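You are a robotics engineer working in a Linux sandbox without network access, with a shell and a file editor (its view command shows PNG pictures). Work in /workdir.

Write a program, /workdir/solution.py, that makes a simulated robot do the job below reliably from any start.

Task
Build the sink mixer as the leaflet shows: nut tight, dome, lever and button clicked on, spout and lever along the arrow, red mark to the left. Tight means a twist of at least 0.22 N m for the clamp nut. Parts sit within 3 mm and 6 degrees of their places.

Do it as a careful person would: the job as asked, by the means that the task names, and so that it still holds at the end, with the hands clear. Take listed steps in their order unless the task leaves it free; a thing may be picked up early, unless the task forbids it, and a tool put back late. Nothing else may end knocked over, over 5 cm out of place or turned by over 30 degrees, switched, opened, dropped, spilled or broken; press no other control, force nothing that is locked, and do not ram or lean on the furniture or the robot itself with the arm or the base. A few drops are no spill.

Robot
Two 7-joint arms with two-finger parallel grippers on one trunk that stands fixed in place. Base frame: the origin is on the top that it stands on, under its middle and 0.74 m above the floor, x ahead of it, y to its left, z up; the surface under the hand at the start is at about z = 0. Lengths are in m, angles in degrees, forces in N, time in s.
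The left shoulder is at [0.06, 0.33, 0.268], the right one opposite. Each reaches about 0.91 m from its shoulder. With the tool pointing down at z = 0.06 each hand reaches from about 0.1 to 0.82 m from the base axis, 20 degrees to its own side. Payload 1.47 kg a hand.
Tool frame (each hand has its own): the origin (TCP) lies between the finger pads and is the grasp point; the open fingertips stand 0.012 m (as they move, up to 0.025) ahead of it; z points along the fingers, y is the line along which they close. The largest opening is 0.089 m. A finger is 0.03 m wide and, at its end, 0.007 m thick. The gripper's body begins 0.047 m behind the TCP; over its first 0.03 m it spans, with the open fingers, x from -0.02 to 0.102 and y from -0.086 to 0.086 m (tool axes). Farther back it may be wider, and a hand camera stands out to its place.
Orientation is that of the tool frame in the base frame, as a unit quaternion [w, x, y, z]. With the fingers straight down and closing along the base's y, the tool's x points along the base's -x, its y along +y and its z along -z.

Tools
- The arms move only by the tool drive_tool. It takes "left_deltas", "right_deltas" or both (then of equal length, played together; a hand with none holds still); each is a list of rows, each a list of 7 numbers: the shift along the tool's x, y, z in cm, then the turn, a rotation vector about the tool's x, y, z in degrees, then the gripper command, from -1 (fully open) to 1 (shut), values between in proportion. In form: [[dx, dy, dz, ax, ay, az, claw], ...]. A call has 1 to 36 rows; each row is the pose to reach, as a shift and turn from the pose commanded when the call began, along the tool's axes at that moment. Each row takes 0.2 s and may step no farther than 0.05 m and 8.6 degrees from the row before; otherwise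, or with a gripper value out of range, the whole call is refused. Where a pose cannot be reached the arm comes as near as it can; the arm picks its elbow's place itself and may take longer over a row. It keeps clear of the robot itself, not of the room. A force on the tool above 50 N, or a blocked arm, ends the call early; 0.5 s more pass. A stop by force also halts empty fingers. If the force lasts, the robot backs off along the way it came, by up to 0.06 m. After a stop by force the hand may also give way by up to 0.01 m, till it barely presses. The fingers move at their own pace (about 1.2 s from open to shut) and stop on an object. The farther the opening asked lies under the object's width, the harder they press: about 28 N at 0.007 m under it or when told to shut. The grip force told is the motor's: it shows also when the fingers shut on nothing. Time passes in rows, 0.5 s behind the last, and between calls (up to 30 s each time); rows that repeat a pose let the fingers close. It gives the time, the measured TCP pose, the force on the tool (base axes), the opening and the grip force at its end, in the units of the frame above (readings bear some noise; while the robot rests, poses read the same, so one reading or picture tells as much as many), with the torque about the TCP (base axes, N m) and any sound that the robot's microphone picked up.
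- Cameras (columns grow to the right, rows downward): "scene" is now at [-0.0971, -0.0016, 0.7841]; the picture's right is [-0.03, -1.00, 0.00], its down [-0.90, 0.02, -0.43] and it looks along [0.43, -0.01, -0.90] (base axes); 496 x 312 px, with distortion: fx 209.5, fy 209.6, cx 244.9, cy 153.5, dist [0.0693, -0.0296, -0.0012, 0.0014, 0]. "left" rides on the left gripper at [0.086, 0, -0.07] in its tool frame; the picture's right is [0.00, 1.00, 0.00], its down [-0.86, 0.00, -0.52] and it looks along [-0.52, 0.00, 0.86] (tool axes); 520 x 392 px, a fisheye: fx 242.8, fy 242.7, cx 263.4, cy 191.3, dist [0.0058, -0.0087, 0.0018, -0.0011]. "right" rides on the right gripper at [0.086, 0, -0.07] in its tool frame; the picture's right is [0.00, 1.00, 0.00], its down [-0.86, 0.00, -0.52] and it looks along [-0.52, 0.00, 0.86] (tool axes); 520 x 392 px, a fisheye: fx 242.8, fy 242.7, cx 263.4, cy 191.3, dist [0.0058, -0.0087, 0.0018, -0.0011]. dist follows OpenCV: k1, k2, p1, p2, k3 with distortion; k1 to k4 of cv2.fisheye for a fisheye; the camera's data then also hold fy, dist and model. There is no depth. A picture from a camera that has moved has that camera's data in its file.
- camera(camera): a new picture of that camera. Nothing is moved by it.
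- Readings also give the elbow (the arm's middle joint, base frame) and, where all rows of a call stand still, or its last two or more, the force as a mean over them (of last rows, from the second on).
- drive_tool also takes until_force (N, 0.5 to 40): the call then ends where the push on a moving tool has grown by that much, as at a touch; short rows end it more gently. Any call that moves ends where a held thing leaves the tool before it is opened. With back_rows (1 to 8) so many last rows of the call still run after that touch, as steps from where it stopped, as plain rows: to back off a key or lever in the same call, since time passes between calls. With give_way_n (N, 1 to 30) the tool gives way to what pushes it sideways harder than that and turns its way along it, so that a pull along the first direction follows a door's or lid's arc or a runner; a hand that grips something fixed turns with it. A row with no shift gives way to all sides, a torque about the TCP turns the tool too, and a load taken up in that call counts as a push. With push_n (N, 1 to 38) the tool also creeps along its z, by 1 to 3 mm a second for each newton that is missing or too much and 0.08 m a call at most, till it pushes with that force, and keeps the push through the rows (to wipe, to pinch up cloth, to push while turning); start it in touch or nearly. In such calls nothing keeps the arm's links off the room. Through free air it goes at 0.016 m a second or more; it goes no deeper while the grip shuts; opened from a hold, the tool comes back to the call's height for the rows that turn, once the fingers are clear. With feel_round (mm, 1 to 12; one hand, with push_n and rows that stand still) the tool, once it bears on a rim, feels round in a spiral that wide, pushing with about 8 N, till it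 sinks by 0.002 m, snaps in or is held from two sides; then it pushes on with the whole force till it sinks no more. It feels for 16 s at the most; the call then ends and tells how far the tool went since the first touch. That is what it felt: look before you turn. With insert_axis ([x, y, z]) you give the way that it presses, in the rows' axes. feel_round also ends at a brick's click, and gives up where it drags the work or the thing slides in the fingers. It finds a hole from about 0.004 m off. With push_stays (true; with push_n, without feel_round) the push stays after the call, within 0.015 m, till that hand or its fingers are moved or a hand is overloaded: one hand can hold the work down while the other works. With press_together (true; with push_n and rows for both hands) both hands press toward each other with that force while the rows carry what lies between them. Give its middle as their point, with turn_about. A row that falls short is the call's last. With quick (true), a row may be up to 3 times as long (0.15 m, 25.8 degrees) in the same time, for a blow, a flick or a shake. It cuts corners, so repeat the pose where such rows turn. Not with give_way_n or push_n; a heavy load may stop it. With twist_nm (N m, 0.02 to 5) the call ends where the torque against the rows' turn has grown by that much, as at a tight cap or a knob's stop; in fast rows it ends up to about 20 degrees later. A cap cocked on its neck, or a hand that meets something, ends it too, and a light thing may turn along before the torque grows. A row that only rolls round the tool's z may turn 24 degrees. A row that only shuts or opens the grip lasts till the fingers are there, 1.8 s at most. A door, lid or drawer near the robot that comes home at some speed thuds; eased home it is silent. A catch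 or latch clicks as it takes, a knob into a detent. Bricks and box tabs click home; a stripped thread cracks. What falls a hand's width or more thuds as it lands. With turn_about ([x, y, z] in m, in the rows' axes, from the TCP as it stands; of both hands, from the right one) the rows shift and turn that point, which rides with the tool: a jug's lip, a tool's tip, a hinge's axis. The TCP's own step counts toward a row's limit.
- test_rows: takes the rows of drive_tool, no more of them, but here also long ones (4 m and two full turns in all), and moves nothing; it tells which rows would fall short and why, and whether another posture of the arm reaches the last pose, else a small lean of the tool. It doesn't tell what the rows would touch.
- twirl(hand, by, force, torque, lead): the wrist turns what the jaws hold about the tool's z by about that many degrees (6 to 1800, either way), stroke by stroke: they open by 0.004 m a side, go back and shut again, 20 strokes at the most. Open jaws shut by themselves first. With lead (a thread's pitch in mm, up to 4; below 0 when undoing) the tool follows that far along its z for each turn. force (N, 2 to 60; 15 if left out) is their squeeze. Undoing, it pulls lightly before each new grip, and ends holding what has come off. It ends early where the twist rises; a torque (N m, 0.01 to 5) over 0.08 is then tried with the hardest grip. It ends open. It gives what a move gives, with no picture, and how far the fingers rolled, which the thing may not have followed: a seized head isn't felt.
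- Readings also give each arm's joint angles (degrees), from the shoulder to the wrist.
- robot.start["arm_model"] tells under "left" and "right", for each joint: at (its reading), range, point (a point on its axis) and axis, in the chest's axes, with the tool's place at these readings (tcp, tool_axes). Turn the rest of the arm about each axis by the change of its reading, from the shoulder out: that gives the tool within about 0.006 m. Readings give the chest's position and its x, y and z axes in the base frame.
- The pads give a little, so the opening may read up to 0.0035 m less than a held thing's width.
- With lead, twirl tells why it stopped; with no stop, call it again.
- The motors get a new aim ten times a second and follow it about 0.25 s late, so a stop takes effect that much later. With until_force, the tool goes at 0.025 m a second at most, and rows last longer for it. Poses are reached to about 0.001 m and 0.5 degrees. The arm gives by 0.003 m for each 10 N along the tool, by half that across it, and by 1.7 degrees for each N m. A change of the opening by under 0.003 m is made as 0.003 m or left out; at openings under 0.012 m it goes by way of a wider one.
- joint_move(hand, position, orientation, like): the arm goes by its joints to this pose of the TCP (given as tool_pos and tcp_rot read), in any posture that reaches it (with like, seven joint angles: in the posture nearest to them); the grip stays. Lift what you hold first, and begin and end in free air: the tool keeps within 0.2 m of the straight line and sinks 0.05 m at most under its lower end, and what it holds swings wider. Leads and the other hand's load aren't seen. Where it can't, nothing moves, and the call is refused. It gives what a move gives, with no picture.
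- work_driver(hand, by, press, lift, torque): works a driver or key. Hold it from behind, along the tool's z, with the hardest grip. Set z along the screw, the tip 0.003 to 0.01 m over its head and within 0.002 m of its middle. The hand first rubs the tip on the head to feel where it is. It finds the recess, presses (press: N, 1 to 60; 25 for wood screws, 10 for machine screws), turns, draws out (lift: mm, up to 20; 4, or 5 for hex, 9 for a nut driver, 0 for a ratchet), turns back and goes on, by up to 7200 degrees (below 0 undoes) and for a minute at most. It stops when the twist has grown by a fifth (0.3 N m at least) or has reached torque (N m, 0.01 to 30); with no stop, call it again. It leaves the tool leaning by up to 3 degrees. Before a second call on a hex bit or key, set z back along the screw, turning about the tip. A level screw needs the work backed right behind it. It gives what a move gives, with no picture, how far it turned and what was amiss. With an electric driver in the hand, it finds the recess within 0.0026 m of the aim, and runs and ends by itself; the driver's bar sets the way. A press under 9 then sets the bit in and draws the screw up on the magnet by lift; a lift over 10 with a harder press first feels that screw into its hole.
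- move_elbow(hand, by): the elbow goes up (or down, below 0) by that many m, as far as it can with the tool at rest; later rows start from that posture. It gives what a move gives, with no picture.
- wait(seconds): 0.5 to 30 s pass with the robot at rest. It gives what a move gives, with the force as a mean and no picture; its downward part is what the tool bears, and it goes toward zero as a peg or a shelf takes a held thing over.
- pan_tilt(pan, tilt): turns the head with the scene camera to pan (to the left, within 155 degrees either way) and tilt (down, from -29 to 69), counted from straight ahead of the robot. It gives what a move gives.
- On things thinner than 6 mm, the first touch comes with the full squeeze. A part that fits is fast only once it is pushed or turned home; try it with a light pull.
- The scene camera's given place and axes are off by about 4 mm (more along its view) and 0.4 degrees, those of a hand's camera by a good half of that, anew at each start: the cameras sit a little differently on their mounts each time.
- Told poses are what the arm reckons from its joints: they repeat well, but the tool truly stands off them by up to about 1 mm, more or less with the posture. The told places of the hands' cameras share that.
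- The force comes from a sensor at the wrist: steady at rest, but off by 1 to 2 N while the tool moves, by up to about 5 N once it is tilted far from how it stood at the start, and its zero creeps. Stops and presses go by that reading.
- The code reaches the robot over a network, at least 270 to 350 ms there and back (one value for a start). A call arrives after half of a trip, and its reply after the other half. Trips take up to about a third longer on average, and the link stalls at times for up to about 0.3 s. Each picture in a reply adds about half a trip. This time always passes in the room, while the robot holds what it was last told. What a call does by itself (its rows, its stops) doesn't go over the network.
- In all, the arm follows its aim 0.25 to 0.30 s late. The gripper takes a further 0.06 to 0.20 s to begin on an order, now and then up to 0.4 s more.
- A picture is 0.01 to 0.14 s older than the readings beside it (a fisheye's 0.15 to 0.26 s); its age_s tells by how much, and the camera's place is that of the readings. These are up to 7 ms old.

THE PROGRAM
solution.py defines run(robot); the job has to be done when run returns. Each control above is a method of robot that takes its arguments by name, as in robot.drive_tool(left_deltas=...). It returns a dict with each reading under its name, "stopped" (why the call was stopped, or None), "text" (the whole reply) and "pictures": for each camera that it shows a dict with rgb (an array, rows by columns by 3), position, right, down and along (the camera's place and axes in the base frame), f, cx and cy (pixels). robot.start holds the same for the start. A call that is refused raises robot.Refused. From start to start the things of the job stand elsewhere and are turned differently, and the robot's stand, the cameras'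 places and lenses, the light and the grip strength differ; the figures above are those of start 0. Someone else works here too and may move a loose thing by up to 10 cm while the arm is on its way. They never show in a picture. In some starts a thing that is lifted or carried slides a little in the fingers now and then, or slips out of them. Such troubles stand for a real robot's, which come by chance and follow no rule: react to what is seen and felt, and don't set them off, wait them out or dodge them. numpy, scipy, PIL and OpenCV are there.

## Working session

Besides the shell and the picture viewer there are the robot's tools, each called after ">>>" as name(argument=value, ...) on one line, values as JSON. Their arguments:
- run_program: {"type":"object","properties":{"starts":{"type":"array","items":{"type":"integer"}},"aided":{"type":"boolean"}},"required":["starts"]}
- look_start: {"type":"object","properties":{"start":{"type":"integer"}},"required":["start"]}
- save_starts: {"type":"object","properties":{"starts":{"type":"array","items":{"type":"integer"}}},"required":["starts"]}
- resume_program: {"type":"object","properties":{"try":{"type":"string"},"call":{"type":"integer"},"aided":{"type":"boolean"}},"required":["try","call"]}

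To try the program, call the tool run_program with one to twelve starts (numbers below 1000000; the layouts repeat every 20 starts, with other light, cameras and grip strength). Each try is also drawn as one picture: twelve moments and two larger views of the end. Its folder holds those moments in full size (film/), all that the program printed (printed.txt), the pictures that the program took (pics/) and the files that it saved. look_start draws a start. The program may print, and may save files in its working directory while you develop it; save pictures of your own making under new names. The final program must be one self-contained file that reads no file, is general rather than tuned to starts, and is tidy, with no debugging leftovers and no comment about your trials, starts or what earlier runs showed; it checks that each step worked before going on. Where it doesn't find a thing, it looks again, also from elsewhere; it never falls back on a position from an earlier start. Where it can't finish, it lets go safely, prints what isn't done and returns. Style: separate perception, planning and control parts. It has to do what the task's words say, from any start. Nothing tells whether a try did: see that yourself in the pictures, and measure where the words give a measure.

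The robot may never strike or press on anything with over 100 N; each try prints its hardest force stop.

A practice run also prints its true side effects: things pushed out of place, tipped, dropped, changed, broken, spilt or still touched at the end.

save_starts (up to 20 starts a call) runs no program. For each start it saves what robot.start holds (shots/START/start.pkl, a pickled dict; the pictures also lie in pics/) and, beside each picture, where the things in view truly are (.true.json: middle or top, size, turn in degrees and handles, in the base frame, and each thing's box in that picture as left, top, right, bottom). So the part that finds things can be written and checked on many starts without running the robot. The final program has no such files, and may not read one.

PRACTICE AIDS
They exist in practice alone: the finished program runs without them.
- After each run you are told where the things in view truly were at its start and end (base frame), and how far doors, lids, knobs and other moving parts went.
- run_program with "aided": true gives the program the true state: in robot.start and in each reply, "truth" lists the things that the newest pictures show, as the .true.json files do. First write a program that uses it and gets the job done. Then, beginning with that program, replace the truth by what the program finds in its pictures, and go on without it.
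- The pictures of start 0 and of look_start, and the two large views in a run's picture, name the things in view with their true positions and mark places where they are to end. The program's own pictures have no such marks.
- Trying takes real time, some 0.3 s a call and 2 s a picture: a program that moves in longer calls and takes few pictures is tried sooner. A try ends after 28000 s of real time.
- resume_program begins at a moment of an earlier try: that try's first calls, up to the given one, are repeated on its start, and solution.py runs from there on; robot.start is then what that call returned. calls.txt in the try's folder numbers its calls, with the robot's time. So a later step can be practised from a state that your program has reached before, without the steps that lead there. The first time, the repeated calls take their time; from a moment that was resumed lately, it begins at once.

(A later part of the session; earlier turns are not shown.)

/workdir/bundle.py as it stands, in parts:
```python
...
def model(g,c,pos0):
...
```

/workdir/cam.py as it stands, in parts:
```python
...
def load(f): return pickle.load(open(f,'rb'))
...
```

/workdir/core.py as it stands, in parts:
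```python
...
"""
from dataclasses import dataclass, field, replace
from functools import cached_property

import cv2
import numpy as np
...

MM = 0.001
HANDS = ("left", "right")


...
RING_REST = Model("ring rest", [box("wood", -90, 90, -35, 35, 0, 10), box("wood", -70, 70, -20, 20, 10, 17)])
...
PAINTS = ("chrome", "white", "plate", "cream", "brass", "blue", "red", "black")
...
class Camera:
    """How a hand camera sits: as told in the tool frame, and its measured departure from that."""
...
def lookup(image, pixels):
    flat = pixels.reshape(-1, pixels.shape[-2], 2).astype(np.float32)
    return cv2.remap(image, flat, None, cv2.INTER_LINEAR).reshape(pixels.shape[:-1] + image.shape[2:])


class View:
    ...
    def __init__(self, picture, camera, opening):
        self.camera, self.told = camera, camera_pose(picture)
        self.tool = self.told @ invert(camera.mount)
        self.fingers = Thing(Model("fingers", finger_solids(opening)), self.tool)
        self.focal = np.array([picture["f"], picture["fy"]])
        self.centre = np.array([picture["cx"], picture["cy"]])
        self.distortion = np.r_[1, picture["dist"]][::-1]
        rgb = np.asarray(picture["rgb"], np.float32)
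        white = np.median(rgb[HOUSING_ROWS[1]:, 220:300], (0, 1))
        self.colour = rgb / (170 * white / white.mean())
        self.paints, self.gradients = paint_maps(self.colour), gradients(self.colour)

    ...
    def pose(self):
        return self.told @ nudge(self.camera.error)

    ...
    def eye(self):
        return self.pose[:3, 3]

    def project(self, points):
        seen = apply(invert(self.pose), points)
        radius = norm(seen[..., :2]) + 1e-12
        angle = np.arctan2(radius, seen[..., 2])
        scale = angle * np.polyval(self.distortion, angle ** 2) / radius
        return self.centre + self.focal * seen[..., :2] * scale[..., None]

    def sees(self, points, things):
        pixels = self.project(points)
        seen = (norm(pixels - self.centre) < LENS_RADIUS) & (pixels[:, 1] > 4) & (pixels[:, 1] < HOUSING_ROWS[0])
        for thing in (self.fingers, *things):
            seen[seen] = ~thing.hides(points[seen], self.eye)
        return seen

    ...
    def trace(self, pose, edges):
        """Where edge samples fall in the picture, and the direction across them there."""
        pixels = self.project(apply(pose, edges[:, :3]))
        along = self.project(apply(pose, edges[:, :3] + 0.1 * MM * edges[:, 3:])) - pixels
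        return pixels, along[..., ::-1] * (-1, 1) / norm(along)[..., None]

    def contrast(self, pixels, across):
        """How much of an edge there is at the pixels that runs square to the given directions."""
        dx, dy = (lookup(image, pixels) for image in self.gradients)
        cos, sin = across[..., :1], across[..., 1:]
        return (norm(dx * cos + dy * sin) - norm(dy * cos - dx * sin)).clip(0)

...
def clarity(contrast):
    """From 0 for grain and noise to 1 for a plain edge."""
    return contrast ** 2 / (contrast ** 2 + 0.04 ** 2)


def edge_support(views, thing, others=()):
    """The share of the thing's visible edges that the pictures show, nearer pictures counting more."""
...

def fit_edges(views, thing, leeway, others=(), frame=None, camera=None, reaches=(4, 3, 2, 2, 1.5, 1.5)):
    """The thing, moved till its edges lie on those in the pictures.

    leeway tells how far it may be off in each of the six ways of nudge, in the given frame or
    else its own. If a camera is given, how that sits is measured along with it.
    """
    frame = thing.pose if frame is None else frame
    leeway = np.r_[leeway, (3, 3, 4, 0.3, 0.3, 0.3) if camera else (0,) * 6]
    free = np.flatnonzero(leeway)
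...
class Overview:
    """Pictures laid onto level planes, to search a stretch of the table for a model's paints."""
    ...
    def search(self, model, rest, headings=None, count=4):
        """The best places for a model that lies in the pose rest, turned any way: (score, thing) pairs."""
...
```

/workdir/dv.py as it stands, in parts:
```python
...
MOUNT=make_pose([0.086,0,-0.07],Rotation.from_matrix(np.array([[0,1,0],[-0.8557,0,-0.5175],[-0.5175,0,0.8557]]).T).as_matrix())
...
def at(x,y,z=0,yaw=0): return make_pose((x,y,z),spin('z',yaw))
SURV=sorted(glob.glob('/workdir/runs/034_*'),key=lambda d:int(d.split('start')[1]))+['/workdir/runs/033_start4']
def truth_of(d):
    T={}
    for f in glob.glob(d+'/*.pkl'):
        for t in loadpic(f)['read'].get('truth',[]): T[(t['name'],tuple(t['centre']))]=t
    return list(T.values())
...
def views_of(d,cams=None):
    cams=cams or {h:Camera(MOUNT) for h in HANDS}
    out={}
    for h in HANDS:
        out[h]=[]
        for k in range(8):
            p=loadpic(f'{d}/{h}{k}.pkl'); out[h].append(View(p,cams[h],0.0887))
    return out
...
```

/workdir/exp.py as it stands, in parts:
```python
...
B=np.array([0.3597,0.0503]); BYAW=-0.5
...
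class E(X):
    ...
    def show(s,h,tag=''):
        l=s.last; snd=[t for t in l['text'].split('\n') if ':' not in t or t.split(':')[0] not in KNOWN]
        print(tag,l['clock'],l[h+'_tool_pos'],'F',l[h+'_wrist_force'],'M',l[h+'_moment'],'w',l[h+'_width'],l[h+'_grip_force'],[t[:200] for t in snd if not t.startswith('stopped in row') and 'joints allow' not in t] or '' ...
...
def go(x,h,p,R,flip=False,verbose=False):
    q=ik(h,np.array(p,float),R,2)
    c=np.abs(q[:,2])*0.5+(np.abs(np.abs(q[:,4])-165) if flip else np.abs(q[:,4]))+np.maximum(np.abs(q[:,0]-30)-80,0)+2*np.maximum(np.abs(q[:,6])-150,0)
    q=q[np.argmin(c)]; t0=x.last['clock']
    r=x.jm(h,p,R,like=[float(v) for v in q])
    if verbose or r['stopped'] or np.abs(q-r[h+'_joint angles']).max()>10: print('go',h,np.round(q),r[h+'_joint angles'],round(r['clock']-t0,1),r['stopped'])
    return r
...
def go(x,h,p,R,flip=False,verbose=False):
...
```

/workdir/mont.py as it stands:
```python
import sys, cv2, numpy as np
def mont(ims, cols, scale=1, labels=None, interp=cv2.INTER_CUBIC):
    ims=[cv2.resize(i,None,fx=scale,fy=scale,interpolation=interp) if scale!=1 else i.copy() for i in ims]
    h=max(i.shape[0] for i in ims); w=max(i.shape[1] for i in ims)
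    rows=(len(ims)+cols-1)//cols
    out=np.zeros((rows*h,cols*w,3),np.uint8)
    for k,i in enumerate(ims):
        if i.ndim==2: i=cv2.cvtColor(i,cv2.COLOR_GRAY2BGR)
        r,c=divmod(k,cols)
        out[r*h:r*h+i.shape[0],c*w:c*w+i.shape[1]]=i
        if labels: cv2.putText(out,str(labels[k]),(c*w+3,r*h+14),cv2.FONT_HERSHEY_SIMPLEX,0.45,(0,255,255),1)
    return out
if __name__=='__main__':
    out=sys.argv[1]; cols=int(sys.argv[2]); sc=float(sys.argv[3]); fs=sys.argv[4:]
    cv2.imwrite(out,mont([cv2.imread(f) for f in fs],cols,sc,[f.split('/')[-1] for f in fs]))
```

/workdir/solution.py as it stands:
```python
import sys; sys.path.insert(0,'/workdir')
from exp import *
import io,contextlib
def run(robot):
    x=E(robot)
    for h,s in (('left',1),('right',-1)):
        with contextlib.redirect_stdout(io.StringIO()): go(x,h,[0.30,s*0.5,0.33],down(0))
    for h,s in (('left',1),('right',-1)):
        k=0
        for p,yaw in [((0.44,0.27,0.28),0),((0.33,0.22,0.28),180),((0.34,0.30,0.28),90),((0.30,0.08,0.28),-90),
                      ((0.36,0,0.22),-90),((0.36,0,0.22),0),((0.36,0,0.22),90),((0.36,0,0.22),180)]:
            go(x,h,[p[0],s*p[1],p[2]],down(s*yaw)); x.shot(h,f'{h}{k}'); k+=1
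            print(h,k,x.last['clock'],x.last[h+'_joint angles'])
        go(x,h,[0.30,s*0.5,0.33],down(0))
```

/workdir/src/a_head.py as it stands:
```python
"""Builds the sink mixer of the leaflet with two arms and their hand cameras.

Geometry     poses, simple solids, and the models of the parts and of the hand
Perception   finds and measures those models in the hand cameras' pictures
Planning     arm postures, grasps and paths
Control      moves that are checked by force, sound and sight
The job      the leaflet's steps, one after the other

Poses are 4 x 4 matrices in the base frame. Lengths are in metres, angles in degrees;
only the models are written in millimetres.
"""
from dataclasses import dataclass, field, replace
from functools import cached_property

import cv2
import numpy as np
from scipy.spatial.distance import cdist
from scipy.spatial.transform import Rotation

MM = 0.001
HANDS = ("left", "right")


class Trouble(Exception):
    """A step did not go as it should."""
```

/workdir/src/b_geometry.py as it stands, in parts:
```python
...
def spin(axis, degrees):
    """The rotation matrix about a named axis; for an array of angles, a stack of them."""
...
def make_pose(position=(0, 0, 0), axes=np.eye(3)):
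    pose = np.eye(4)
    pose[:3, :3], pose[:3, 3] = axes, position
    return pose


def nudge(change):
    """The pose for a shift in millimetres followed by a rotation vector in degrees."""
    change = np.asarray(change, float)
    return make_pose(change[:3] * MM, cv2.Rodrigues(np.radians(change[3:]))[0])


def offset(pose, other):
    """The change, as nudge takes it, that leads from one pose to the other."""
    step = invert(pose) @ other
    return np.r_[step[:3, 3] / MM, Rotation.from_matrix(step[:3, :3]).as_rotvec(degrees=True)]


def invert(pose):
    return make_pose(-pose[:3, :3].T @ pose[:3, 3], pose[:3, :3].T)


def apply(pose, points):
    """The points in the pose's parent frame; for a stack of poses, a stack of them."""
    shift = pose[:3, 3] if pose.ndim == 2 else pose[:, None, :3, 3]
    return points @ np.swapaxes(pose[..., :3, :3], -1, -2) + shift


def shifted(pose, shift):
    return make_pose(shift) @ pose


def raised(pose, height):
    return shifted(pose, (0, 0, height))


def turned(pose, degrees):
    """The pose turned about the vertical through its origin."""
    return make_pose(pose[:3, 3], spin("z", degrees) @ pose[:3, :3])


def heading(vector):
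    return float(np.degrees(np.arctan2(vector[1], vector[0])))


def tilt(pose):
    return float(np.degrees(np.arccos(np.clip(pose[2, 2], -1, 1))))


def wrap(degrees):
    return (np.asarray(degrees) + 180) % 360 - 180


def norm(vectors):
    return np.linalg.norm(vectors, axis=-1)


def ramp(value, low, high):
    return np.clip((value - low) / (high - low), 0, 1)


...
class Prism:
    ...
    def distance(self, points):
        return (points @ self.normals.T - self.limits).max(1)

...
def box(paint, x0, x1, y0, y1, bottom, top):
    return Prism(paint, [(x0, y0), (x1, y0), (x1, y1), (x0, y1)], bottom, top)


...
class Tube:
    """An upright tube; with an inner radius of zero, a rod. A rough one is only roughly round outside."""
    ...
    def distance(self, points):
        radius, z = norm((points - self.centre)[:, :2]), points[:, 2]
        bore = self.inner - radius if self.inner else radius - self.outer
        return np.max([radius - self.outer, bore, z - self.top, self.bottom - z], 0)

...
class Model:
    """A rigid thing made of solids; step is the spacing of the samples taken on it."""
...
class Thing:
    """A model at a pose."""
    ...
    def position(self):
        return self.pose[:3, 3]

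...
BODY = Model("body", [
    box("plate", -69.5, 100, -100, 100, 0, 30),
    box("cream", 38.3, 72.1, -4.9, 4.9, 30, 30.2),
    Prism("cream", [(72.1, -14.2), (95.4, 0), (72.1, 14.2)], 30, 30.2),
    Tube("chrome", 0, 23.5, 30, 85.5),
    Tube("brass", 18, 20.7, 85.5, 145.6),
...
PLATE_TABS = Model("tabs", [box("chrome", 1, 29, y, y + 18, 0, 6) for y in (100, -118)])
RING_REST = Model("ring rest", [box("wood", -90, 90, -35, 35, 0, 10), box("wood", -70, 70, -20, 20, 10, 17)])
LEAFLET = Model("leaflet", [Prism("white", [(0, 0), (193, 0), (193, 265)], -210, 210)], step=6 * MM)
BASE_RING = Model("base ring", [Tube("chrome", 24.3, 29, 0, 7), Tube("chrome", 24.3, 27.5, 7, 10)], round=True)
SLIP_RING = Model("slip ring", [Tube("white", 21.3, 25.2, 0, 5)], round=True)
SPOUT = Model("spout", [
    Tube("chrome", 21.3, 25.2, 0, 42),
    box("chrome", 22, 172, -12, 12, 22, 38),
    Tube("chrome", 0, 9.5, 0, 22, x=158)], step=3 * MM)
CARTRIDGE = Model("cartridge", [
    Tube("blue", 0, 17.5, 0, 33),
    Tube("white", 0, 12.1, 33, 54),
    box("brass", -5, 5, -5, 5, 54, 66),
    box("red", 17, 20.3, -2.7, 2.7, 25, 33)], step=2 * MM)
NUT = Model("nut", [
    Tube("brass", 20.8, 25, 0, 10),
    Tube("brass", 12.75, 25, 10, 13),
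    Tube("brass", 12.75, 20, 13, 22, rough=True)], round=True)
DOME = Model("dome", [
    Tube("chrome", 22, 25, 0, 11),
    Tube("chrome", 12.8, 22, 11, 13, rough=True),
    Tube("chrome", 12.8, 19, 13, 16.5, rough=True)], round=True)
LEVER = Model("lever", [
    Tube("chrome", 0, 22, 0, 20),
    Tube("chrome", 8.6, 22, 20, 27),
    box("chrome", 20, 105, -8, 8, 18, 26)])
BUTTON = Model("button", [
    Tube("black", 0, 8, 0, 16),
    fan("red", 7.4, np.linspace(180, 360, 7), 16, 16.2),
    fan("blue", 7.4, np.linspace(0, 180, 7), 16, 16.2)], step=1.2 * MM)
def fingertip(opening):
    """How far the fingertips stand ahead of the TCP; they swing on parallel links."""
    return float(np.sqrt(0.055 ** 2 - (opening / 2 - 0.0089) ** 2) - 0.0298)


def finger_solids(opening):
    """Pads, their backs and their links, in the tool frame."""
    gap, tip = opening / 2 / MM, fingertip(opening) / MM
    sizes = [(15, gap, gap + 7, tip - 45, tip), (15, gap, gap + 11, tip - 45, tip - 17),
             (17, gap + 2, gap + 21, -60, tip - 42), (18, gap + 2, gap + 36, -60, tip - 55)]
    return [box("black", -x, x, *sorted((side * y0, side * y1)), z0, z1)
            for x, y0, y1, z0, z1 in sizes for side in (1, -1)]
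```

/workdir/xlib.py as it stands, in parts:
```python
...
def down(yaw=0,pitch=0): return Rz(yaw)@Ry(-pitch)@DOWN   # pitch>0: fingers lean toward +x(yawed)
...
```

```bash
cd /workdir && python3 - <<'E'
s=open('src/b_geometry.py').read()
s=s.replace('''    Tube("blue", 0, 17.5, 0, 33),
    Tube("white", 0, 12.1, 33, 54),''','''    Tube("blue", 0, 17.4, 0, 33),
    Tube("white", 0, 12.2, 33, 54),''')
s=s.replace('''    Tube("brass", 20.8, 25, 0, 10),
    Tube("brass", 12.75, 25, 10, 13),
    Tube("brass", 12.75, 20, 13, 22, rough=True)], round=True)''','''    Tube("brass", 20.8, 25.1, 0, 12),
    Tube("brass", 12.5, 21, 12, 22, rough=True)], round=True)''')
s=s.replace('''    Tube("chrome", 22, 25, 0, 11),
    Tube("chrome", 12.8, 22, 11, 13, rough=True),
    Tube("chrome", 12.8, 19, 13, 16.5, rough=True)], round=True)''','''    Tube("chrome", 22, 24.7, 0, 13),
    Tube("chrome", 12.8, 21, 12, 17, rough=True)], round=True)''')
s=s.replace('''    Tube("chrome", 0, 22, 0, 20),
    Tube("chrome", 8.6, 22, 20, 27),
    box("chrome", 20, 105, -8, 8, 18, 26)])''','''    Tube("chrome", 0, 22.1, 0, 20.5),
    Tube("chrome", 8.6, 22.1, 20.5, 26.3),
    box("chrome", 20, 104, -8.1, 8.1, 18, 26)])''')
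s=s.replace('box("wood", -70, 70, -20, 20, 10, 17)','box("wood", -70, 70, -20, 20, 10, 13)')
s=s.replace('gap + 36','gap + 40')
s=s.replace('''from dataclasses''','''from dataclasses''')
s=s.rstrip()+'''


def hand_model(opening):
    """Fingers, palm, gripper body, wrist and camera, in the tool frame."""
    return Model("hand", finger_solids(opening) + [
        box("white", -21, 21, -50, 50, -77, -46.5), box("white", -32, 32, -52, 52, -170, -77),
        Tube("white", 0, 50, -300, -150), box("black", 20, 103, -18, 18, -97, -54)], step=10 * MM)


ROBOT_FIXTURES = [
    Thing(Model("arm base", [Tube("white", 0, 66, 0, 330)], step=8 * MM), make_pose((0.06, y, 0))) for y in (0.33, -0.33)
] + [Thing(Model("post", [Tube("black", 0, 60, 0, 60), box("black", -50, 82, -32, 32, 88, 112),
                          Tube("black", 0, 35, 60, 400)], step=5 * MM), np.eye(4))]


'''
open('src/b_geometry.py','w').write(s)
s=open('src/a_head.py').read()
s=s.replace("from functools import cached_property\n","from functools import cached_property\nfrom itertools import product\n")
open('src/a_head.py','w').write(s)

s=open('src/c_perception.py').read()
s=s.replace('''def fit_edges(''','''def paint_evidence(views, thing, others):
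    """How well the thing's visible paints show in the pictures, each paint counting the same."""
    points, _, paints = thing.model.skin
    points, total = apply(thing.pose, points), 0
    for view in views:
        seen = view.sees(points, (thing, *others))
        shown = lookup(view.paints, view.project(points))
        for paint in set(paints):
            total += ((shown[:, PAINTS.index(paint)] - 0.25) * seen)[paints == paint].mean()
    return total


def best_edges(views, thing, ranges, others=(), frame=None):
    """The thing, nudged by that mix of six ranges (in the frame, else its own) whose edges show best."""
    frame = thing.pose if frame is None else frame
    poses = frame @ np.array([nudge(change) for change in product(*ranges)]) @ invert(frame) @ thing.pose
    score = np.zeros(len(poses))
    for view in views:
        edges = view.edges(thing, others)
        if len(edges):
            score += clarity(view.contrast(*view.trace(poses, edges))).sum(1) / norm(view.eye - thing.position) ** 2
    return Thing(thing.model, poses[score.argmax()]) if score.any() else thing


def around(reach, step):
    count = round(reach / step)
    return np.arange(-count, count + 1) * step


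def fit_edges(''')
s+='''def nearest_views(views, thing, others, count=4):
    points = thing.points[::10]
    return sorted(views, key=lambda view: -view.sees(points, others).mean() / norm(view.eye - thing.position))[:count]


def settle(views, thing, others):
    """A roughly known thing that lies on something level, measured closely."""
    views, level = nearest_views(views, thing, others), make_pose(thing.position)
    thing = best_edges(views, thing, (around(9, 1.5), around(9, 1.5), [0], [0], [0], [0]), others, level)
    if thing.model in (CARTRIDGE, BUTTON):
        turns = [Thing(thing.model, thing.pose @ nudge((0, 0, 0, 0, 0, angle))) for angle in range(0, 360, 6)]
        thing = max(turns, key=lambda turn: paint_evidence(views, turn, others))
    return fit_edges(views, thing, (3, 3, 0, 0, 0, 0 if thing.model.round else 4), others, make_pose(thing.position))


def find_body(views):
    overview = Overview(views, np.array([-0.05, -0.55]), (0.85, 0.55), 6 * MM)
    score, body = overview.search(BODY, np.eye(4), count=1)[0]
    body = fit_edges(views, body, (10, 10, 0, 0, 0, 5), reaches=(20, 14, 10, 8, 5))
    return body if score > 0.5 else None


def calibrate(views, body):
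    """Measures how the views' camera sits, and returns the body as that camera's arm reckons it."""
    body = fit_edges(views, body, (10, 10, 0, 0, 0, 5), reaches=(12, 8, 5))
    body = fit_edges(views, body, (10, 10, 0, 0, 0, 5), camera=views[0].camera, reaches=(6, 5, 4, 3, 2, 1.5, 1.5))
    return body if edge_support(views, body) > 0.35 else None


def find_leaflet(views, body):
    """The leaflet, which stands somewhere behind the body and faces the robot."""
    overview = Overview(views, body.position[:2] - (0.15, 0.6), body.position[:2] + (0.65, 0.6), 6 * MM, [body])
    found = overview.search(LEAFLET_FOOT, np.eye(4), headings=around(24, 2), count=6)
    upright = make_pose(axes=spin("x", 90))
    fits = [fit_edges(views, Thing(LEAFLET, foot.pose @ upright), (15, 0, 15, 0, 3, 0), [body], reaches=(12, 8, 5, 3, 2))
            for _, foot in found]
    support, best = max((edge_support(views, fit, [body]), index) for index, fit in enumerate(fits))
    return fits[best] if support > 0.2 else None


def find_part(overview, model, rests, known):
    """The best-fitting thing of this model that lies in one of the given ways, apart from known things."""
    found = [pair for rest in rests for pair in overview.search(model, rest, count=6)]
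    free = [(score, thing) for score, thing in sorted(found, key=lambda pair: -pair[0])
            if score > 0.3 and all((other.distance(thing.points) < 0).mean() < 0.1 for other in known)]
    best, merit = None, 0
    for score, thing in free[:3]:
        thing = settle(overview.views, thing, known)
        support = edge_support(nearest_views(overview.views, thing, known), thing, known)
        LOG("cand", model.name, round(score, 2), round(support, 2), thing.position * 1000, round(heading(thing.pose[:, 0]), 1))
        if support > 0.3 and score * support > merit:
            best, merit = thing, score * support
    return best


def measure_held(view, thing, others):
    """Where a held thing is that was expected at its pose; it may have slid and swung between the pads."""
    pads = make_pose(thing.position, view.tool[:3, :3])
    twist = 0 if thing.model.round else 3
    kept = fit_edges([view], thing, (2, 0.5, 0.2, 0.2, 0.3, twist), others, pads)
    slid = best_edges([view], thing, (around(15, 1), [0], around(15, 1.5), [0], around(9, 3), [0]), others, pads)
    slid = fit_edges([view], slid, (3, 0.5, 3, 0.2, 3, twist), others, make_pose(slid.position, view.tool[:3, :3]))
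    supports = [edge_support([view], fit, others) for fit in (kept, slid)]
    LOG("held", thing.model.name, np.round(supports, 2), *(offset(pads, make_pose(f.position, f.pose[:3, :3] @ thing.pose[:3, :3].T @ pads[:3, :3])) for f in (kept, slid)))
    return (slid if supports[1] > 1.2 * supports[0] else kept) if max(supports) > 0.2 else None


'''
open('src/c_perception.py','w').write(s)
s=open('src/b_geometry.py').read()
s=s.replace('''BASE_RING = Model(''','''LEAFLET_FOOT = Model("leaflet foot", [box("white", 0, 12, -210, 210, 0, 6)], step=4 * MM)
BASE_RING = Model(''')
open('src/b_geometry.py','w').write(s)
E
cat > build.py <<'E'
"""python3 build.py [final]: joins src/*.py; 'final' drops the LOG/SAVE lines."""
import glob,sys,re
src=''.join(open(f).read() for f in sorted(glob.glob('/workdir/src/*.py'))).rstrip()+'\n'
DEV='''
import os as _os, pickle as _pickle
np.set_printoptions(precision=2, suppress=True, linewidth=200)
ECHO = False
def LOG(*a):
    if ECHO: print(*a)
    elif _os.getcwd() != "/workdir": print(*a, file=open("log.txt", "a"))
def SAVE(tag, **d):
    n = len([f for f in _os.listdir(".") if f.endswith(".pkl")])
    def plain(x):
        if isinstance(x, Thing): return ("thing", x.model.name, x.pose)
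        if isinstance(x, View): return ("view", x.picture, x.camera.mount, x.camera.error.copy(), x.opening)
        if isinstance(x, (list, tuple)): return [plain(i) for i in x]
        return x
    _pickle.dump({k: plain(v) for k, v in d.items()}, open(f"{n:03d}_{tag.replace(' ', '_')}.pkl", "wb"))
'''
if 'final' in sys.argv:
    out=''.join(l for l in src.splitlines(True) if not re.match(r'\s*(LOG|SAVE)\(',l) and '# dev' not in l)
    open('/workdir/solution.py','w').write(out)
else:
    out=src.replace('\nMM = 0.001\n',DEV+'\nMM = 0.001\n',1)
    open('/workdir/core.py','w').write(out)
    if 'sol' in sys.argv: open('/workdir/solution.py','w').write(out)
E
sed -i 's/^        self.camera, self.told = camera, camera_pose(picture)$/&\n        self.picture, self.opening = picture, opening  # dev/' src/c_perception.py
python3 build.py
cat > t_parts.py <<'E'
from dv import *
import time,core,sys
for d in SURV[:13]:
    cams={h:Camera(MOUNT) for h in HANDS}; V=views_of(d,cams); views=V['left']+V['right']; t0=time.time()
    body=find_body(V['left'][:4]); B={h:calibrate(V[h][3:],body) for h in HANDS}
    TT=truth_of(d); T=[t for t in map(true_thing,TT) if t]
    f=find_leaflet(views,B['left'])
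    t=[t for t in TT if t['name']=='mixer leaflet'][0]; c=lambda l:((apply(l.pose,np.array([0.0965,0.1325,0]))-t['centre'])[:2]*1000).round(0)
    out=f"{d.split('_')[1]:9s} leaf {c(f)} {heading(f.pose[:,0])-t['yaw']-90:.1f} s{edge_support(views,f,[B['left']]):.2f} {time.time()-t0:.0f}s"
    known=[B['left'],f,Thing(PLATE_TABS,B['left'].pose),*ROBOT_FIXTURES]
    ov=Overview(views,np.array([-0.1,-0.7]),(0.8,0.7),0.003,[B['left'],f])
    for m,z in [(SPOUT,0),(LEVER,0),(CARTRIDGE,0),(NUT,0),(DOME,0),(SLIP_RING,0.018),(SLIP_RING,0.018),(BASE_RING,0),(BUTTON,0)]:
        L=[]; core.LOG=lambda *a:L.append(a)
        g=find_part(ov,m,[at(0,0,z)],known)
        if g is None: out+=f' |{m.name[:4]} NONE'; continue
        t=min([t for t in T if t.model is m],key=lambda t:norm(t.position-g.position)); known.append(g)
        out+=f" |{m.name[:4]} e{norm(t.position-g.position)*1000:.1f}"+('' if m.round else f' a{offset(t.pose,g.pose)[5]:.0f}')
        out+=' '+','.join(f'{a[2]:.2f}/{a[3]:.2f}'.replace('0.','.') for a in L if a is L[0] or norm(a[4]/1000-t.position)>0.04)
    print(out,f'{time.time()-t0:.0f}s',flush=True)
E
python3 t_parts.py
```

```text
start0    leaf [4. 1.] 0.4 s0.58 3s |spou e2.4 a1 .87/.51,.78/.31 |leve e0.6 a0 .86/.54 |cart e0.4 a-1 .47/.67 |nut e0.9 .59/.76 |dome e1.2 .87/.50,.36/.46 |slip e1.5 .84/.71,.77/.71 |slip e1.7 .84/.71,.77/.71 |base e2.3 .71/.60,.38/.42 |butt e1.0 a2 .55/.69 26s
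start21   leaf [ 3. -1.] 0.2 s0.56 3s |spou e1.1 a0 .94/.51,.81/.32,.68/.30 |leve e0.9 a0 .93/.51,.66/.21 |cart e0.6 a-33 .51/.59,.30/.08 |nut e3.1 .53/.59 |dome e2.1 .89/.48,.31/.42 |slip e1.7 .97/.66,.97/.58,.31/.34 |slip e1.6 .97/.65,.97/.58,.31/.34 |base e2.9 .91/.58,.38/.18,.34/.09 |butt e1.1 a-2 .66/.66 32s
start42   leaf [4. 2.] -0.0 s0.62 3s |spou e1.4 a-0 .91/.49,.81/.28,.69/.24 |leve e1.3 a-0 .94/.51 |cart e1.0 a-20 .48/.60,.30/.08 |nut e1.4 .65/.77 |dome e1.2 .92/.52,.32/.11,.32/.42 |slip e1.1 .94/.65 |slip e1.0 .94/.65 |base e1.7 .86/.60,.37/.63,.32/.33 |butt e0.8 a-4 .60/.75 28s
start63   leaf [2. 0.] -0.2 s0.50 3s |spou e1.2 a1 .94/.59,.79/.32,.69/.30 |leve e0.4 a0 .86/.66,.65/.17 |cart e1.3 a-5 .41/.56 |nut e1.4 .54/.73 |dome e2.0 .87/.50,.42/.13 |slip e2.1 .92/.71 |slip e2.2 .92/.71 |base e3.1 .78/.63,.36/.12,.31/.20 |butt e0.9 a-3 .63/.78 27s
start85   leaf [ 3. -1.] -0.5 s0.58 3s |spou e0.8 a0 .95/.49,.82/.29,.70/.29 |leve e2.2 a1 .91/.48,.67/.19 |cart e0.4 a-0 .44/.63 |nut e1.2 .57/.61 |dome e1.8 .88/.43,.33/.38,.32/.16 |slip e0.4 .90/.63,.88/.58,.33/.34 |slip e0.5 .90/.63,.88/.58,.33/.34 |base e1.2 .76/.57,.35/.35,.33/.24 |butt e1.0 a1 .64/.73 31s
start106  leaf [ 3. -1.] -0.5 s0.59 3s |spou e0.2 a0 .93/.62,.81/.31,.69/.28 |leve e0.8 a-0 .94/.60 |cart e2.2 a3 .43/.62 |nut e2.2 .54/.66 |dome e0.7 .87/.51,.44/.15 |slip e1.3 .94/.74,.93/.71 |slip e1.3 .94/.74,.93/.71 |base e1.3 .88/.63,.38/.19,.38/.11 |butt e1.4 a0 .50/.70 26s
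start127  leaf [ 5. -1.] 0.2 s0.49 3s |spou e1.1 a0 .89/.50,.71/.23 |leve e0.3 a1 .91/.54,.63/.18,.61/.16 |cart e1.6 a1 .49/.68 |nut e1.2 .58/.74 |dome e1.8 .83/.52 |slip e0.9 .92/.64,.88/.62 |slip e0.9 .92/.64,.88/.62 |base e2.2 .70/.57,.37/.28 |butt e0.8 a1 .48/.68 26s
start149  leaf [ 6. -0.] -0.4 s0.59 3s |spou e2.8 a1 .86/.55,.81/.30,.71/.29 |leve e1.4 a1 .89/.51,.64/.17 |cart e1.1 a1 .50/.65 |nut e1.5 .55/.61 |dome e1.2 .88/.56,.39/.17 |slip e1.2 .96/.85,.80/.80 |slip e1.1 .96/.85,.80/.80 |base e0.2 .90/.65,.53/.65,.31/.18 |butt e1.2 a-5 .56/.69 22s
start172  leaf [ 4. -4.] 0.1 s0.54 2s |spou e1.9 a1 .86/.52,.79/.30,.67/.25 |leve e1.5 a0 .88/.59 |cart e1.0 a1 .48/.66 |nut e2.4 .49/.62 |dome e1.7 .87/.49 |slip e1.5 .83/.86,.77/.75 |slip e1.3 .83/.86,.77/.75 |base e1.6 .76/.60 |butt e1.3 a-1 .56/.67 22s
start193  leaf [4. 1.] 0.1 s0.54 3s |spou e1.9 a0 .85/.55,.74/.29 |leve e1.7 a0 .93/.66,.67/.21,.66/.17 |cart e0.7 a2 .47/.66 |nut e0.5 .62/.79 |dome e1.6 .87/.54,.39/.15,.35/.17 |slip e1.2 .85/.70 |slip e1.0 .85/.70 |base e0.7 .78/.63,.40/.12,.32/.38 |butt e1.3 a2 .48/.70 28s
start216  leaf [ 3. -0.] -0.3 s0.59 2s |spou e0.4 a-0 .88/.59,.77/.35,.68/.32 |leve e0.8 a0 .89/.50,.65/.20,.63/.21 |cart e1.0 a2 .48/.66 |nut e0.6 .61/.59 |dome e0.3 .89/.50 |slip e1.4 .87/.71,.86/.70 |slip e1.4 .87/.71,.86/.70 |base e1.8 .80/.61,.37/.36,.32/.30 |butt e0.8 a-2 .64/.62 28s
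start239  leaf [4. 0.] -0.2 s0.59 3s |spou e1.0 a0 .92/.56,.66/.33 |leve e1.1 a-1 .91/.55 |cart e0.4 a-0 .51/.73,.31/.05,.30/.11 |nut e1.5 .71/.65 |dome e0.8 .87/.48,.41/.11,.34/.47 |slip e1.0 .76/.69,.76/.66,.33/.37 |slip e0.9 .76/.69,.76/.66,.33/.37 |base e0.4 .74/.59,.37/.41,.31/.12 |butt e0.2 a3 .74/.65,.32/.39 31s
start4    leaf [ 4. -1.] 0.3 s0.63 2s |spou e0.7 a-0 .88/.56,.77/.40,.66/.40 |leve e0.3 a-1 .89/.59,.75/.12,.66/.16 |cart e1.3 a-4 .46/.68 |nut e1.4 .57/.61 |dome e0.7 .88/.47,.31/.43,.31/.19 |slip e0.7 .79/.68,.77/.66,.32/.39 |slip e0.7 .79/.68,.77/.66,.32/.39 |base e0.8 .73/.58,.40/.05,.33/.26 |butt e0.3 a8 .51/.64 25s
```

```bash
cd /workdir && python3 - <<'E'
s=open('src/c_perception.py').read()
a=s.index('def find_part('); b=s.index('def measure_held(')
s=s[:a]+'''def overlaps(thing, other):
    points = thing.points
    return (other.distance(points[points[:, 2] > points[:, 2].mean()]) < 3 * MM).mean() > 0.2


def find_part(overview, model, rests, known):
    """The best-fitting thing of this model that lies in one of the given ways, apart from known things."""
    found = [pair for rest in rests for pair in overview.search(model, rest, count=6)]
    found = [(score, thing) for score, thing in sorted(found, key=lambda pair: -pair[0])
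             if score > 0.3 and not any(overlaps(thing, other) for other in known)]
    best, merit = None, 0.2
    for score, thing in found[:4]:
        if score > 0.75 * found[0][0] or not best:
            thing = settle(overview.views, thing, known)
            support = edge_support(nearest_views(overview.views, thing, known), thing, known)
            LOG("cand", model.name, round(score, 2), round(support, 2), thing.position * 1000, round(heading(thing.pose[:, 0]), 1))
            if support > 0.3 and score * support > merit:
                best, merit = thing, score * support
    return best


def find_rest(rings):
    """The wooden rest, where two slip rings still lie on it."""
    first, second = (ring.position for ring in rings)
    if min(first[2], second[2]) > 0.01 and norm(first - second) < 0.1:
        return Thing(RING_REST, make_pose((first + second) * (0.5, 0.5, 0), spin("z", heading(first - second))))


'''+s[b:]
s+='''def measure_height(view, thing, others, reach):
    """A part on the mixer, which may have stayed up to reach above its expected pose; None if it doesn't show."""
    heights = np.arange(-2, reach / MM + 1)
    candidates = [Thing(thing.model, raised(thing.pose, height * MM)) for height in heights[::2]]
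    best = max(candidates, key=lambda candidate: edge_support([view], candidate, others))
    best = fit_edges([view], best, (0.3, 0.3, 2, 0.5, 0.5, 0 if thing.model.round else 5), others, reaches=(3, 2, 1.5, 1.5))
    LOG("height", thing.model.name, offset(thing.pose, best.pose), round(edge_support([view], thing, others), 2), round(edge_support([view], best, others), 2))
    return best if edge_support([view], best, others) > 0.2 else None


'''
open('src/c_perception.py','w').write(s)
E
cat > src/d_planning.py <<'E'
# ======================================================================================
# Planning
# ======================================================================================

@dataclass(frozen=True, eq=False)
class Part:
    """One step of the leaflet. Heights are those of the part's underside above the table."""
    model: Model
    width: float            # between the pads
    tips: float             # height of the fingertips on the part
    seat: float             # where it comes to rest on the mixer
    home: float             # where it ends once it is fastened
    along: float = 0.0      # how far from its axis it is held
    facing: float = None    # the hand's heading, from the part's, that shows the camera most
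    slides: bool = False    # it slides down the column by itself
    press: float = None     # the opening of the fingertips that click it home


PARTS = (
    Part(BASE_RING, 0.058, 0.001, 0.030, 0.030, slides=True),
    Part(SLIP_RING, 0.050, 0.001, 0.0855, 0.0855, slides=True),
    Part(SPOUT, 0.024, 0.016, 0.0905, 0.0905, along=0.06, facing=0),
    Part(SLIP_RING, 0.050, 0.001, 0.1325, 0.1325, slides=True),
    Part(CARTRIDGE, 0.0244, 0.037, 0.116, 0.116, facing=180),
    Part(NUT, 0.050, 0.003, 0.145, 0.139),
    Part(DOME, 0.050, 0.001, 0.1523, 0.151, press=0.028),
    Part(LEVER, 0.044, 0.005, 0.170, 0.169, facing=0, press=0.026),
    Part(BUTTON, 0.016, 0.009, 0.191, 0.189, press=0.0))

SHOULDERS = {"left": np.array([0.06, 0.33, 0.268]), "right": np.array([0.06, -0.33, 0.268])}
UPPER_ARM, FOREARM, WRIST = np.array([[0.0525, 0, 0.293], [-0.0775, 0, 0.3425], [-0.076, 0, 0.2468]])
JOINT_RANGES = np.array([[-175, 175], [-116, 118], [-175, 175], [-3, 181], [-175, 175], [-95, 178], [-175, 175]])
MIRROR = {"left": -1, "right": 1}
INNER_REACH = 0.245     # nearer to its shoulder's axis, an arm has to work with its wrist flipped
TRAVEL_HEIGHT = 0.28    # an empty hand clears everything on the table
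LOOK_HEIGHT = 0.08      # above a grasp
HOVER = 0.02            # above the mixer


def pointing_down(yaw, lean=0):
    """Tool axes with the camera opposite the heading yaw; a positive lean lowers the camera's side."""
    return spin("z", yaw) @ spin("y", -lean) @ np.diag([-1.0, 1.0, -1.0])


def tool_pose(hand, joints):
    s, q = MIRROR[hand], joints
    upper = spin("z", s * q[0]) @ spin("y", q[1]) @ spin("z", s * q[2])
    lower = upper @ spin("y", q[3])
    wrist = lower @ spin("z", s * q[4]) @ spin("y", q[5])
    return make_pose(SHOULDERS[hand] + upper @ UPPER_ARM + lower @ FOREARM + wrist @ WRIST,
                     wrist @ spin("z", s * q[6] - 180))


def postures(hand, pose):
    """Rows of joint angles that reach the pose, solved for a range of angles of the last joint."""
    s = MIRROR[hand]
    q7, other_wrist, other_shoulder = np.array(list(product(range(-166, 167, 2), (0, 1), (1, -1)))).T
    wrist = pose[:3, :3] @ spin("z", 180 - s * q7)
    span = pose[:3, 3] - wrist @ WRIST - SHOULDERS[hand]
    local = np.einsum("nji,nj->ni", wrist, span)
    upper, lower = norm(UPPER_ARM), norm(FOREARM)
    with np.errstate(invalid="ignore"):
        bend = np.arccos((norm(span) ** 2 - upper ** 2 - lower ** 2) / (2 * upper * lower))
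        q4 = np.degrees(bend + np.arcsin(UPPER_ARM[0] / upper) - np.arcsin(FOREARM[0] / lower))
        arm = spin("y", -q4) @ UPPER_ARM + FOREARM
        q5 = np.degrees(np.arcsin(-local[:, 1] / arm[:, 0]))
    q5 = np.where(other_wrist, 180 - q5, q5)
    q6 = np.degrees(np.arctan2(arm[:, 0] * np.cos(np.radians(q5)), arm[:, 2]) - np.arctan2(local[:, 0], local[:, 2]))
    shoulder = wrist @ spin("y", -q6) @ spin("z", -q5) @ spin("y", -q4)
    q2 = other_shoulder * np.degrees(np.arccos(np.clip(shoulder[:, 2, 2], -1, 1)))
    q1 = np.degrees(np.arctan2(other_shoulder * shoulder[:, 1, 2], other_shoulder * shoulder[:, 0, 2]))
    q3 = np.degrees(np.arctan2(other_shoulder * shoulder[:, 2, 1], -other_shoulder * shoulder[:, 2, 0]))
    joints = np.c_[wrap(s * q1), q2, wrap(s * q3), q4, wrap(s * q5), wrap(q6), q7]
    return joints[np.all((joints > JOINT_RANGES[:, 0] + 5) & (joints < JOINT_RANGES[:, 1] - 5), 1)]


def posture(hand, pose, flip=0):
    """Joint angles with the elbow up and the wrist straight (flip 0) or flipped either way (1, -1); or None."""
    joints = postures(hand, pose)
    joints = joints[(abs(joints[:, 2]) < 60) & (abs(joints[:, 4] - 165 * flip) < 50) & (joints[:, 3] > 30)]
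    if len(joints):
        return joints[np.argmin(abs(joints[:, 2]) + abs(joints[:, 4] - 165 * flip))]


def can_follow(hand, poses, flip):
    """Whether the arm reaches all the poses in turn without a jump of its wrist."""
    before = None
    for pose in poses:
        joints = posture(hand, pose, flip)
        if joints is None or (before is not None and abs(joints - before)[4:].max() > 60):
            return False
        before = joints
    return True


def from_shoulder(hand, position):
    return (position - SHOULDERS[hand]) * (1, 1, 0)


def stage_over(hand, pose):
    """Where an empty hand arrives from afar: above the pose, though not too near its own shoulder."""
    away = from_shoulder(hand, pose[:3, 3])
    return shifted(pose, away * max(0, 0.3 / norm(away) - 1) + (0, 0, max(0, TRAVEL_HEIGHT - pose[2, 3])))


class Obstacles:
    """Points on all the things that a hand and its load have to keep clear of."""

    def __init__(self, things):
        points = np.concatenate([thing.points for thing in things])
        self.points = points[np.unique(np.round(points / (2.5 * MM)), axis=0, return_index=True)[1]]

    def gap(self, *things):
        gaps = [0.05]
        for thing in things:
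            points, own = apply(invert(thing.pose), self.points), thing.model.points
            near = points[np.all((points > own.min(0) - 0.03) & (points < own.max(0) + 0.03), 1)]
            gaps += [thing.model.distance(near).min()] if len(near) else []
        return min(gaps)


def sweep(start, end, turn):
    """Poses at the start's height that lead to above the end, turning about the vertical on the way."""
    way = (end - start)[:3, 3] * (1, 1, 0)
    count = int(max(norm(way) / 0.025, abs(turn) / 8)) + 1
    return [shifted(turned(start, turn * share), way * share) for share in np.linspace(0, 1, count + 1)]


def route(start, end, turn, hand, load, obstacles):
    """A carrying path that rises just as far as it has to; the load's pose is given in the tool frame."""
    path, height = [], 0.03
    for pose in sweep(start, end, turn):
        while height < 0.3:
            lifted = raised(pose, height)
            if obstacles.gap(Thing(hand, lifted), Thing(load.model, lifted @ load.pose)) > 0.9 * HOVER:
                break
            height += 0.01
        if path and lifted[2, 3] > path[-1][2, 3] + MM:
            path.append(raised(path[-1], lifted[2, 3] - path[-1][2, 3]))
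        path.append(lifted)
    return path + [end]


@dataclass(eq=False)
class Transfer:
    """How a hand takes a part and where it brings it."""
    hand: str
    flip: int
    grip: np.ndarray    # the tool's pose in the part's frame
    opening: float
    turn: float = 0.0
    cost: float = 0.0


def grips(part):
    """The ways to hold an upright part: (cost, the tool's pose in the part's frame)."""
    for yaw, lean in product((0, 180) if part.along else range(0, 360, 15), (0, 15, -15, 30, -30)):
        axes = pointing_down(yaw, lean)
        off_centre = 9 * MM * np.sign(lean) * (0, 1)[part.width > 0.02]
        corner = (15 * MM - abs(off_centre)) * abs(np.sin(np.radians(lean)))
        tips = np.array([part.along, 0, part.tips + corner]) - axes[:, 0] * off_centre
        cost = abs(lean) / 5 + (0 if part.facing is None else abs(wrap(yaw - part.facing)) / 30)
        yield cost, make_pose(tips - axes[:, 2] * fingertip(part.width), axes)


def grasps(part, thing, obstacles):
    """Transfers as far as the grasp goes, the cheapest first."""
    itself, found = Obstacles([thing]), []
    closed = hand_model(part.width + 4 * MM)
    opened = {opening: hand_model(opening) for opening in (part.width + 0.018, part.width + 0.008)}
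    for cost, grip in grips(part):
        pose = thing.pose @ grip
        if itself.gap(Thing(closed, pose)) < 0.5 * MM or Thing(closed, pose).points[:, 2].min() < 0:
            continue
        for opening, hand in opened.items():
            gap = min(obstacles.gap(Thing(hand, raised(pose, height))) for height in (0, 0.04, LOOK_HEIGHT))
            if gap > 2.5 * MM and itself.gap(Thing(hand, pose)) > 2 * MM:
                tight = 6 * ramp(gap, 0.012, 0.002) + 3 * (opening < part.width + 0.01)
                for side in HANDS:
                    reach = norm(from_shoulder(side, pose[:3, 3]))
                    found += [Transfer(side, flip, grip, opening, cost=cost + tight + 10 * reach + 5 * abs(flip))
                              for flip in ((0,) if reach > INNER_REACH else (1, -1))]
                break
    return sorted(found, key=lambda transfer: transfer.cost)


def plan_transfer(part, thing, goal, obstacles, failed=()):
    """The cheapest way to bring the part to the goal pose, other than the failed ones; or None."""
    best = None
    for transfer in grasps(part, thing, obstacles):
        if best and transfer.cost >= best.cost:
            break
        hand, flip, grasp = transfer.hand, transfer.flip, thing.pose @ transfer.grip
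        if any(hand == other and abs(offset(grasp, pose)).max() < 25 for other, pose in failed):
            continue
        if not can_follow(hand, [stage_over(hand, grasp), raised(grasp, LOOK_HEIGHT), grasp], flip):
            continue
        needed = float(wrap(heading(goal[:, 0]) - heading(thing.pose[:, 0])))
        turns = (0, 45, -45, 90, -90) if part.model.round else (needed, needed - 360 * np.sign(needed))
        for turn in turns:
            end = make_pose(goal[:3, 3], turned(thing.pose, turn)[:3, :3]) @ transfer.grip
            path = [*sweep(raised(grasp, 0.04), end, turn)[::3], end, raised(end, 0.12)]
            if obstacles.gap(Thing(hand_model(part.width + 0.01), end)) > 2 * MM and can_follow(hand, path, flip):
                cost = transfer.cost + abs(turn) / 90 + 4 * ramp(abs(posture(hand, end, flip)[6]), 135, 165)
                if not best or cost < best.cost:
                    best = replace(transfer, turn=turn, cost=cost)
    return best


E
python3 build.py
cat > t_plan.py <<'E'
from dv import *
import time,core,sys
BOD={0:(360,50),1:(360,-50),2:(360,50),3:(310,-50),5:(360,0),6:(310,-50),7:(360,-100),9:(360,0),12:(360,-50),13:(310,50),16:(360,-50),19:(360,100),4:(360,0)}
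for d in SURV[:13]:
    n=int(d.split('start')[1])%20; TT=truth_of(d); T=[t for t in map(true_thing,TT) if t]
    body=Thing(BODY,at(BOD[n][0]/1000,BOD[n][1]/1000,0,180))
    t=[t for t in TT if t['name']=='mixer leaflet'][0]; a=at(*t['centre'][:2],0,t['yaw']+90)
    leaf=Thing(LEAFLET,a@make_pose((-0.0965,0,0),spin('x',90)))
    fixed=[body,Thing(PLATE_TABS,body.pose),leaf,find_rest([t for t in T if t.model is SLIP_RING]),*ROBOT_FIXTURES]
    out=f'{n:2d}'; t0=time.time()
    for part in PARTS:
        th=[t for t in T if t.model is part.model][0]; T.remove(th)
        ob=Obstacles(T+fixed); goal=raised(body.pose,max(part.seat,0.12) if part.slides else part.seat)
        p=plan_transfer(part,th,goal,ob)
        if p is None: out+=f' |{part.model.name[:4]} NONE'
        else:
            g=th.pose@p.grip
            out+=f" |{part.model.name[:4]} {p.hand[0]}{'' if not p.flip else 'F'} y{heading(-p.grip[:,0]):.0f} l{180-tilt(g):.0f} t{p.turn:.0f}{' n' if p.opening<part.width+0.01 else ''} c{p.cost:.0f}"
        fixed.append(Thing(part.model,raised(body.pose,part.home)))
    print(out,f'{time.time()-t0:.0f}s',flush=True)
E
python3 t_plan.py
```

```text
 0 |base r y90 l0 t0 c6 |slip l y-90 l0 t0 c3 |spou l y-0 l0 t87 c5 |slip l y-90 l0 t0 c3 |cart l y-165 l0 t80 c7 |nut r y-0 l0 t0 c3 |dome l y105 l0 t0 c5 |leve r y-0 l0 t16 c4 |butt r y-0 l0 t-108 c4 11s
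 1 |base r y15 l0 t0 c3 |slip r y90 l0 t0 c6 |spou l y-0 l0 t-81 c5 |slip l y-90 l0 t0 c3 |cart r y165 l0 t189 c7 |nut rF y30 l15 t0 c10 |dome r y-0 l15 t0 c5 |leve r y-0 l0 t-75 c5 |butt r y-0 l0 t93 c5 12s
 2 |base l y105 l0 t0 c5 |slip l y90 l0 t0 c3 |spou l y-0 l0 t-155 c6 |slip r y90 l0 t0 c6 |cart l y180 l0 t3 c8 |nut r y90 l0 t0 c3 |dome l y-0 l0 t0 c5 |leve r y-0 l0 t10 c5 |butt r y-0 l0 t-95 c4 13s
 3 |base r y-105 l0 t0 c6 |slip l y-90 l0 t0 c3 |spou r y-0 l0 t90 c7 |slip l y-90 l0 t0 c3 |cart r y105 l0 t-81 c11 |nut rF y150 l15 t0 c11 |dome l y135 l0 t0 c4 |leve r y-0 l0 t-79 c4 |butt r y-0 l0 t-150 c4 14s
 5 |base l y45 l0 t0 c4 |slip lF y90 l15 t0 c11 |spou l y-0 l0 t72 c5 |slip r y90 l0 t0 c6 |cart l y180 l0 t1 c5 |nut l y-0 l0 t0 c6 |dome NONE |leve NONE |butt r y-0 l0 t52 c4 14s
 6 |base r y-0 l0 t0 c4 |slip r y90 l0 t0 c6 |spou l y-0 l0 t-98 c5 |slip l y-90 l0 t0 c3 |cart l y180 l0 t-164 c7 |nut rF y60 l15 t0 c10 |dome l y120 l0 t0 c6 |leve r y-0 l0 t-111 c5 |butt r y90 l15 t20 c6 13s
 7 |base l y90 l0 t0 c4 |slip r y90 l0 t0 c5 |spou l y-0 l0 t-102 c6 |slip l y-90 l0 t0 c3 |cart l y-105 l30 t54 c17 |nut r y-0 l0 t0 c3 |dome l y30 l0 t0 c6 |leve r y-0 l0 t-28 c5 |butt l y-150 l15 t97 c11 12s
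 9 |base r y135 l0 t0 c3 |slip l y90 l0 t0 c3 |spou l y-0 l0 t19 c6 |slip l y90 l0 t-90 c4 |cart l y-150 l0 t-52 c9 |nut rF y-90 l15 t0 c10 |dome r y-0 l0 t0 c3 |leve r y15 l0 t169 c6 |butt r y-0 l0 t-93 c4 15s
12 |base r y45 l0 t0 c3 |slip l y90 l0 t0 c4 |spou l y-0 l0 t112 c6 |slip l y90 l0 t0 c3 |cart l y-165 l0 t-154 c5 |nut rF y135 l15 t0 c10 |dome r y30 l0 t0 c5 |leve r y-0 l0 t90 c5 |butt l y-0 l0 t-93 c7 13s
13 |base r y-0 l0 t0 c5 |slip l y90 l0 t0 c3 |spou l y-0 l0 t-99 c5 |slip l y90 l0 t0 c3 |cart NONE |nut l y165 l0 t0 c5 |dome r y-0 l0 t0 c3 |leve r y30 l0 t154 c9 |butt l y-0 l0 t68 c6 9s
16 |base r y-0 l0 t0 c3 |slip l y-90 l0 t0 c2 |spou l y-0 l0 t-81 c5 |slip l y-90 l0 t0 c3 |cart r y180 l0 t108 c4 |nut rF y45 l15 t0 c10 |dome r y-0 l0 t0 c3 |leve r y-0 l0 t150 c6 |butt r y15 l15 t34 c7 9s
19 |base l y15 l0 t0 c3 |slip lF y90 l15 t0 c11 |spou l y-0 l0 t-114 c6 |slip r y90 l0 t0 c6 |cart r y180 l0 t255 c6 |nut r y150 l15 t0 c6 |dome r y30 l0 t0 c3 |leve l y-0 l0 t-99 c7 |butt r y-0 l0 t125 c5 10s
 4 |base l y-90 l15 t0 c7 |slip lF y-90 l15 t0 c11 |spou l y-0 l0 t-80 c5 |slip r y90 l0 t0 c6 |cart l y180 l0 t-208 c8 |nut rF y15 l15 t0 c9 |dome l y-0 l0 t0 c5 |leve r y-0 l0 t-121 c4 |butt l y-0 l0 t172 c8 11s
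```

```bash
cd /workdir && cat > solution.py <<'E'
import sys; sys.path.insert(0,'/workdir')
from exp import *
def run(robot):
    x=E(robot); h='right'; S=np.array([0.06,-0.33,0])
    for az in (-15,60):
      u=np.array([np.cos(np.radians(az)),np.sin(np.radians(az)),0])
      for yaw,lean in ((0,0),(0,-15),(0,-30),(0,-45),(180,30),(180,15)):
        R=down(az+yaw+(20 if yaw==0 else 0),lean)
        go(x,h,S+0.33*u+[0,0,0.25],R)
        out=[]
        for z in (0.2,0.11,0.03):
            p,R0=x.pose(h); rs=np.arange(0.30,0.085,-0.01)
            rows=[[*map(float,R0.T@(S+r*u+[0,0,z]-p)*100),0,0,0,-1] for r in rs]
            t=robot.test_rows(right_deltas=rows)['text']
            if az==-15 and lean==0 and z==0.03: print(t[:700])
            import re
            m=re.search(r'rows? (\d+)',t); out.append(round(rs[int(m.group(1))-1],2) if m else 'all')
        print(az,yaw,lean,out)
E
```

```text
(no output)
```

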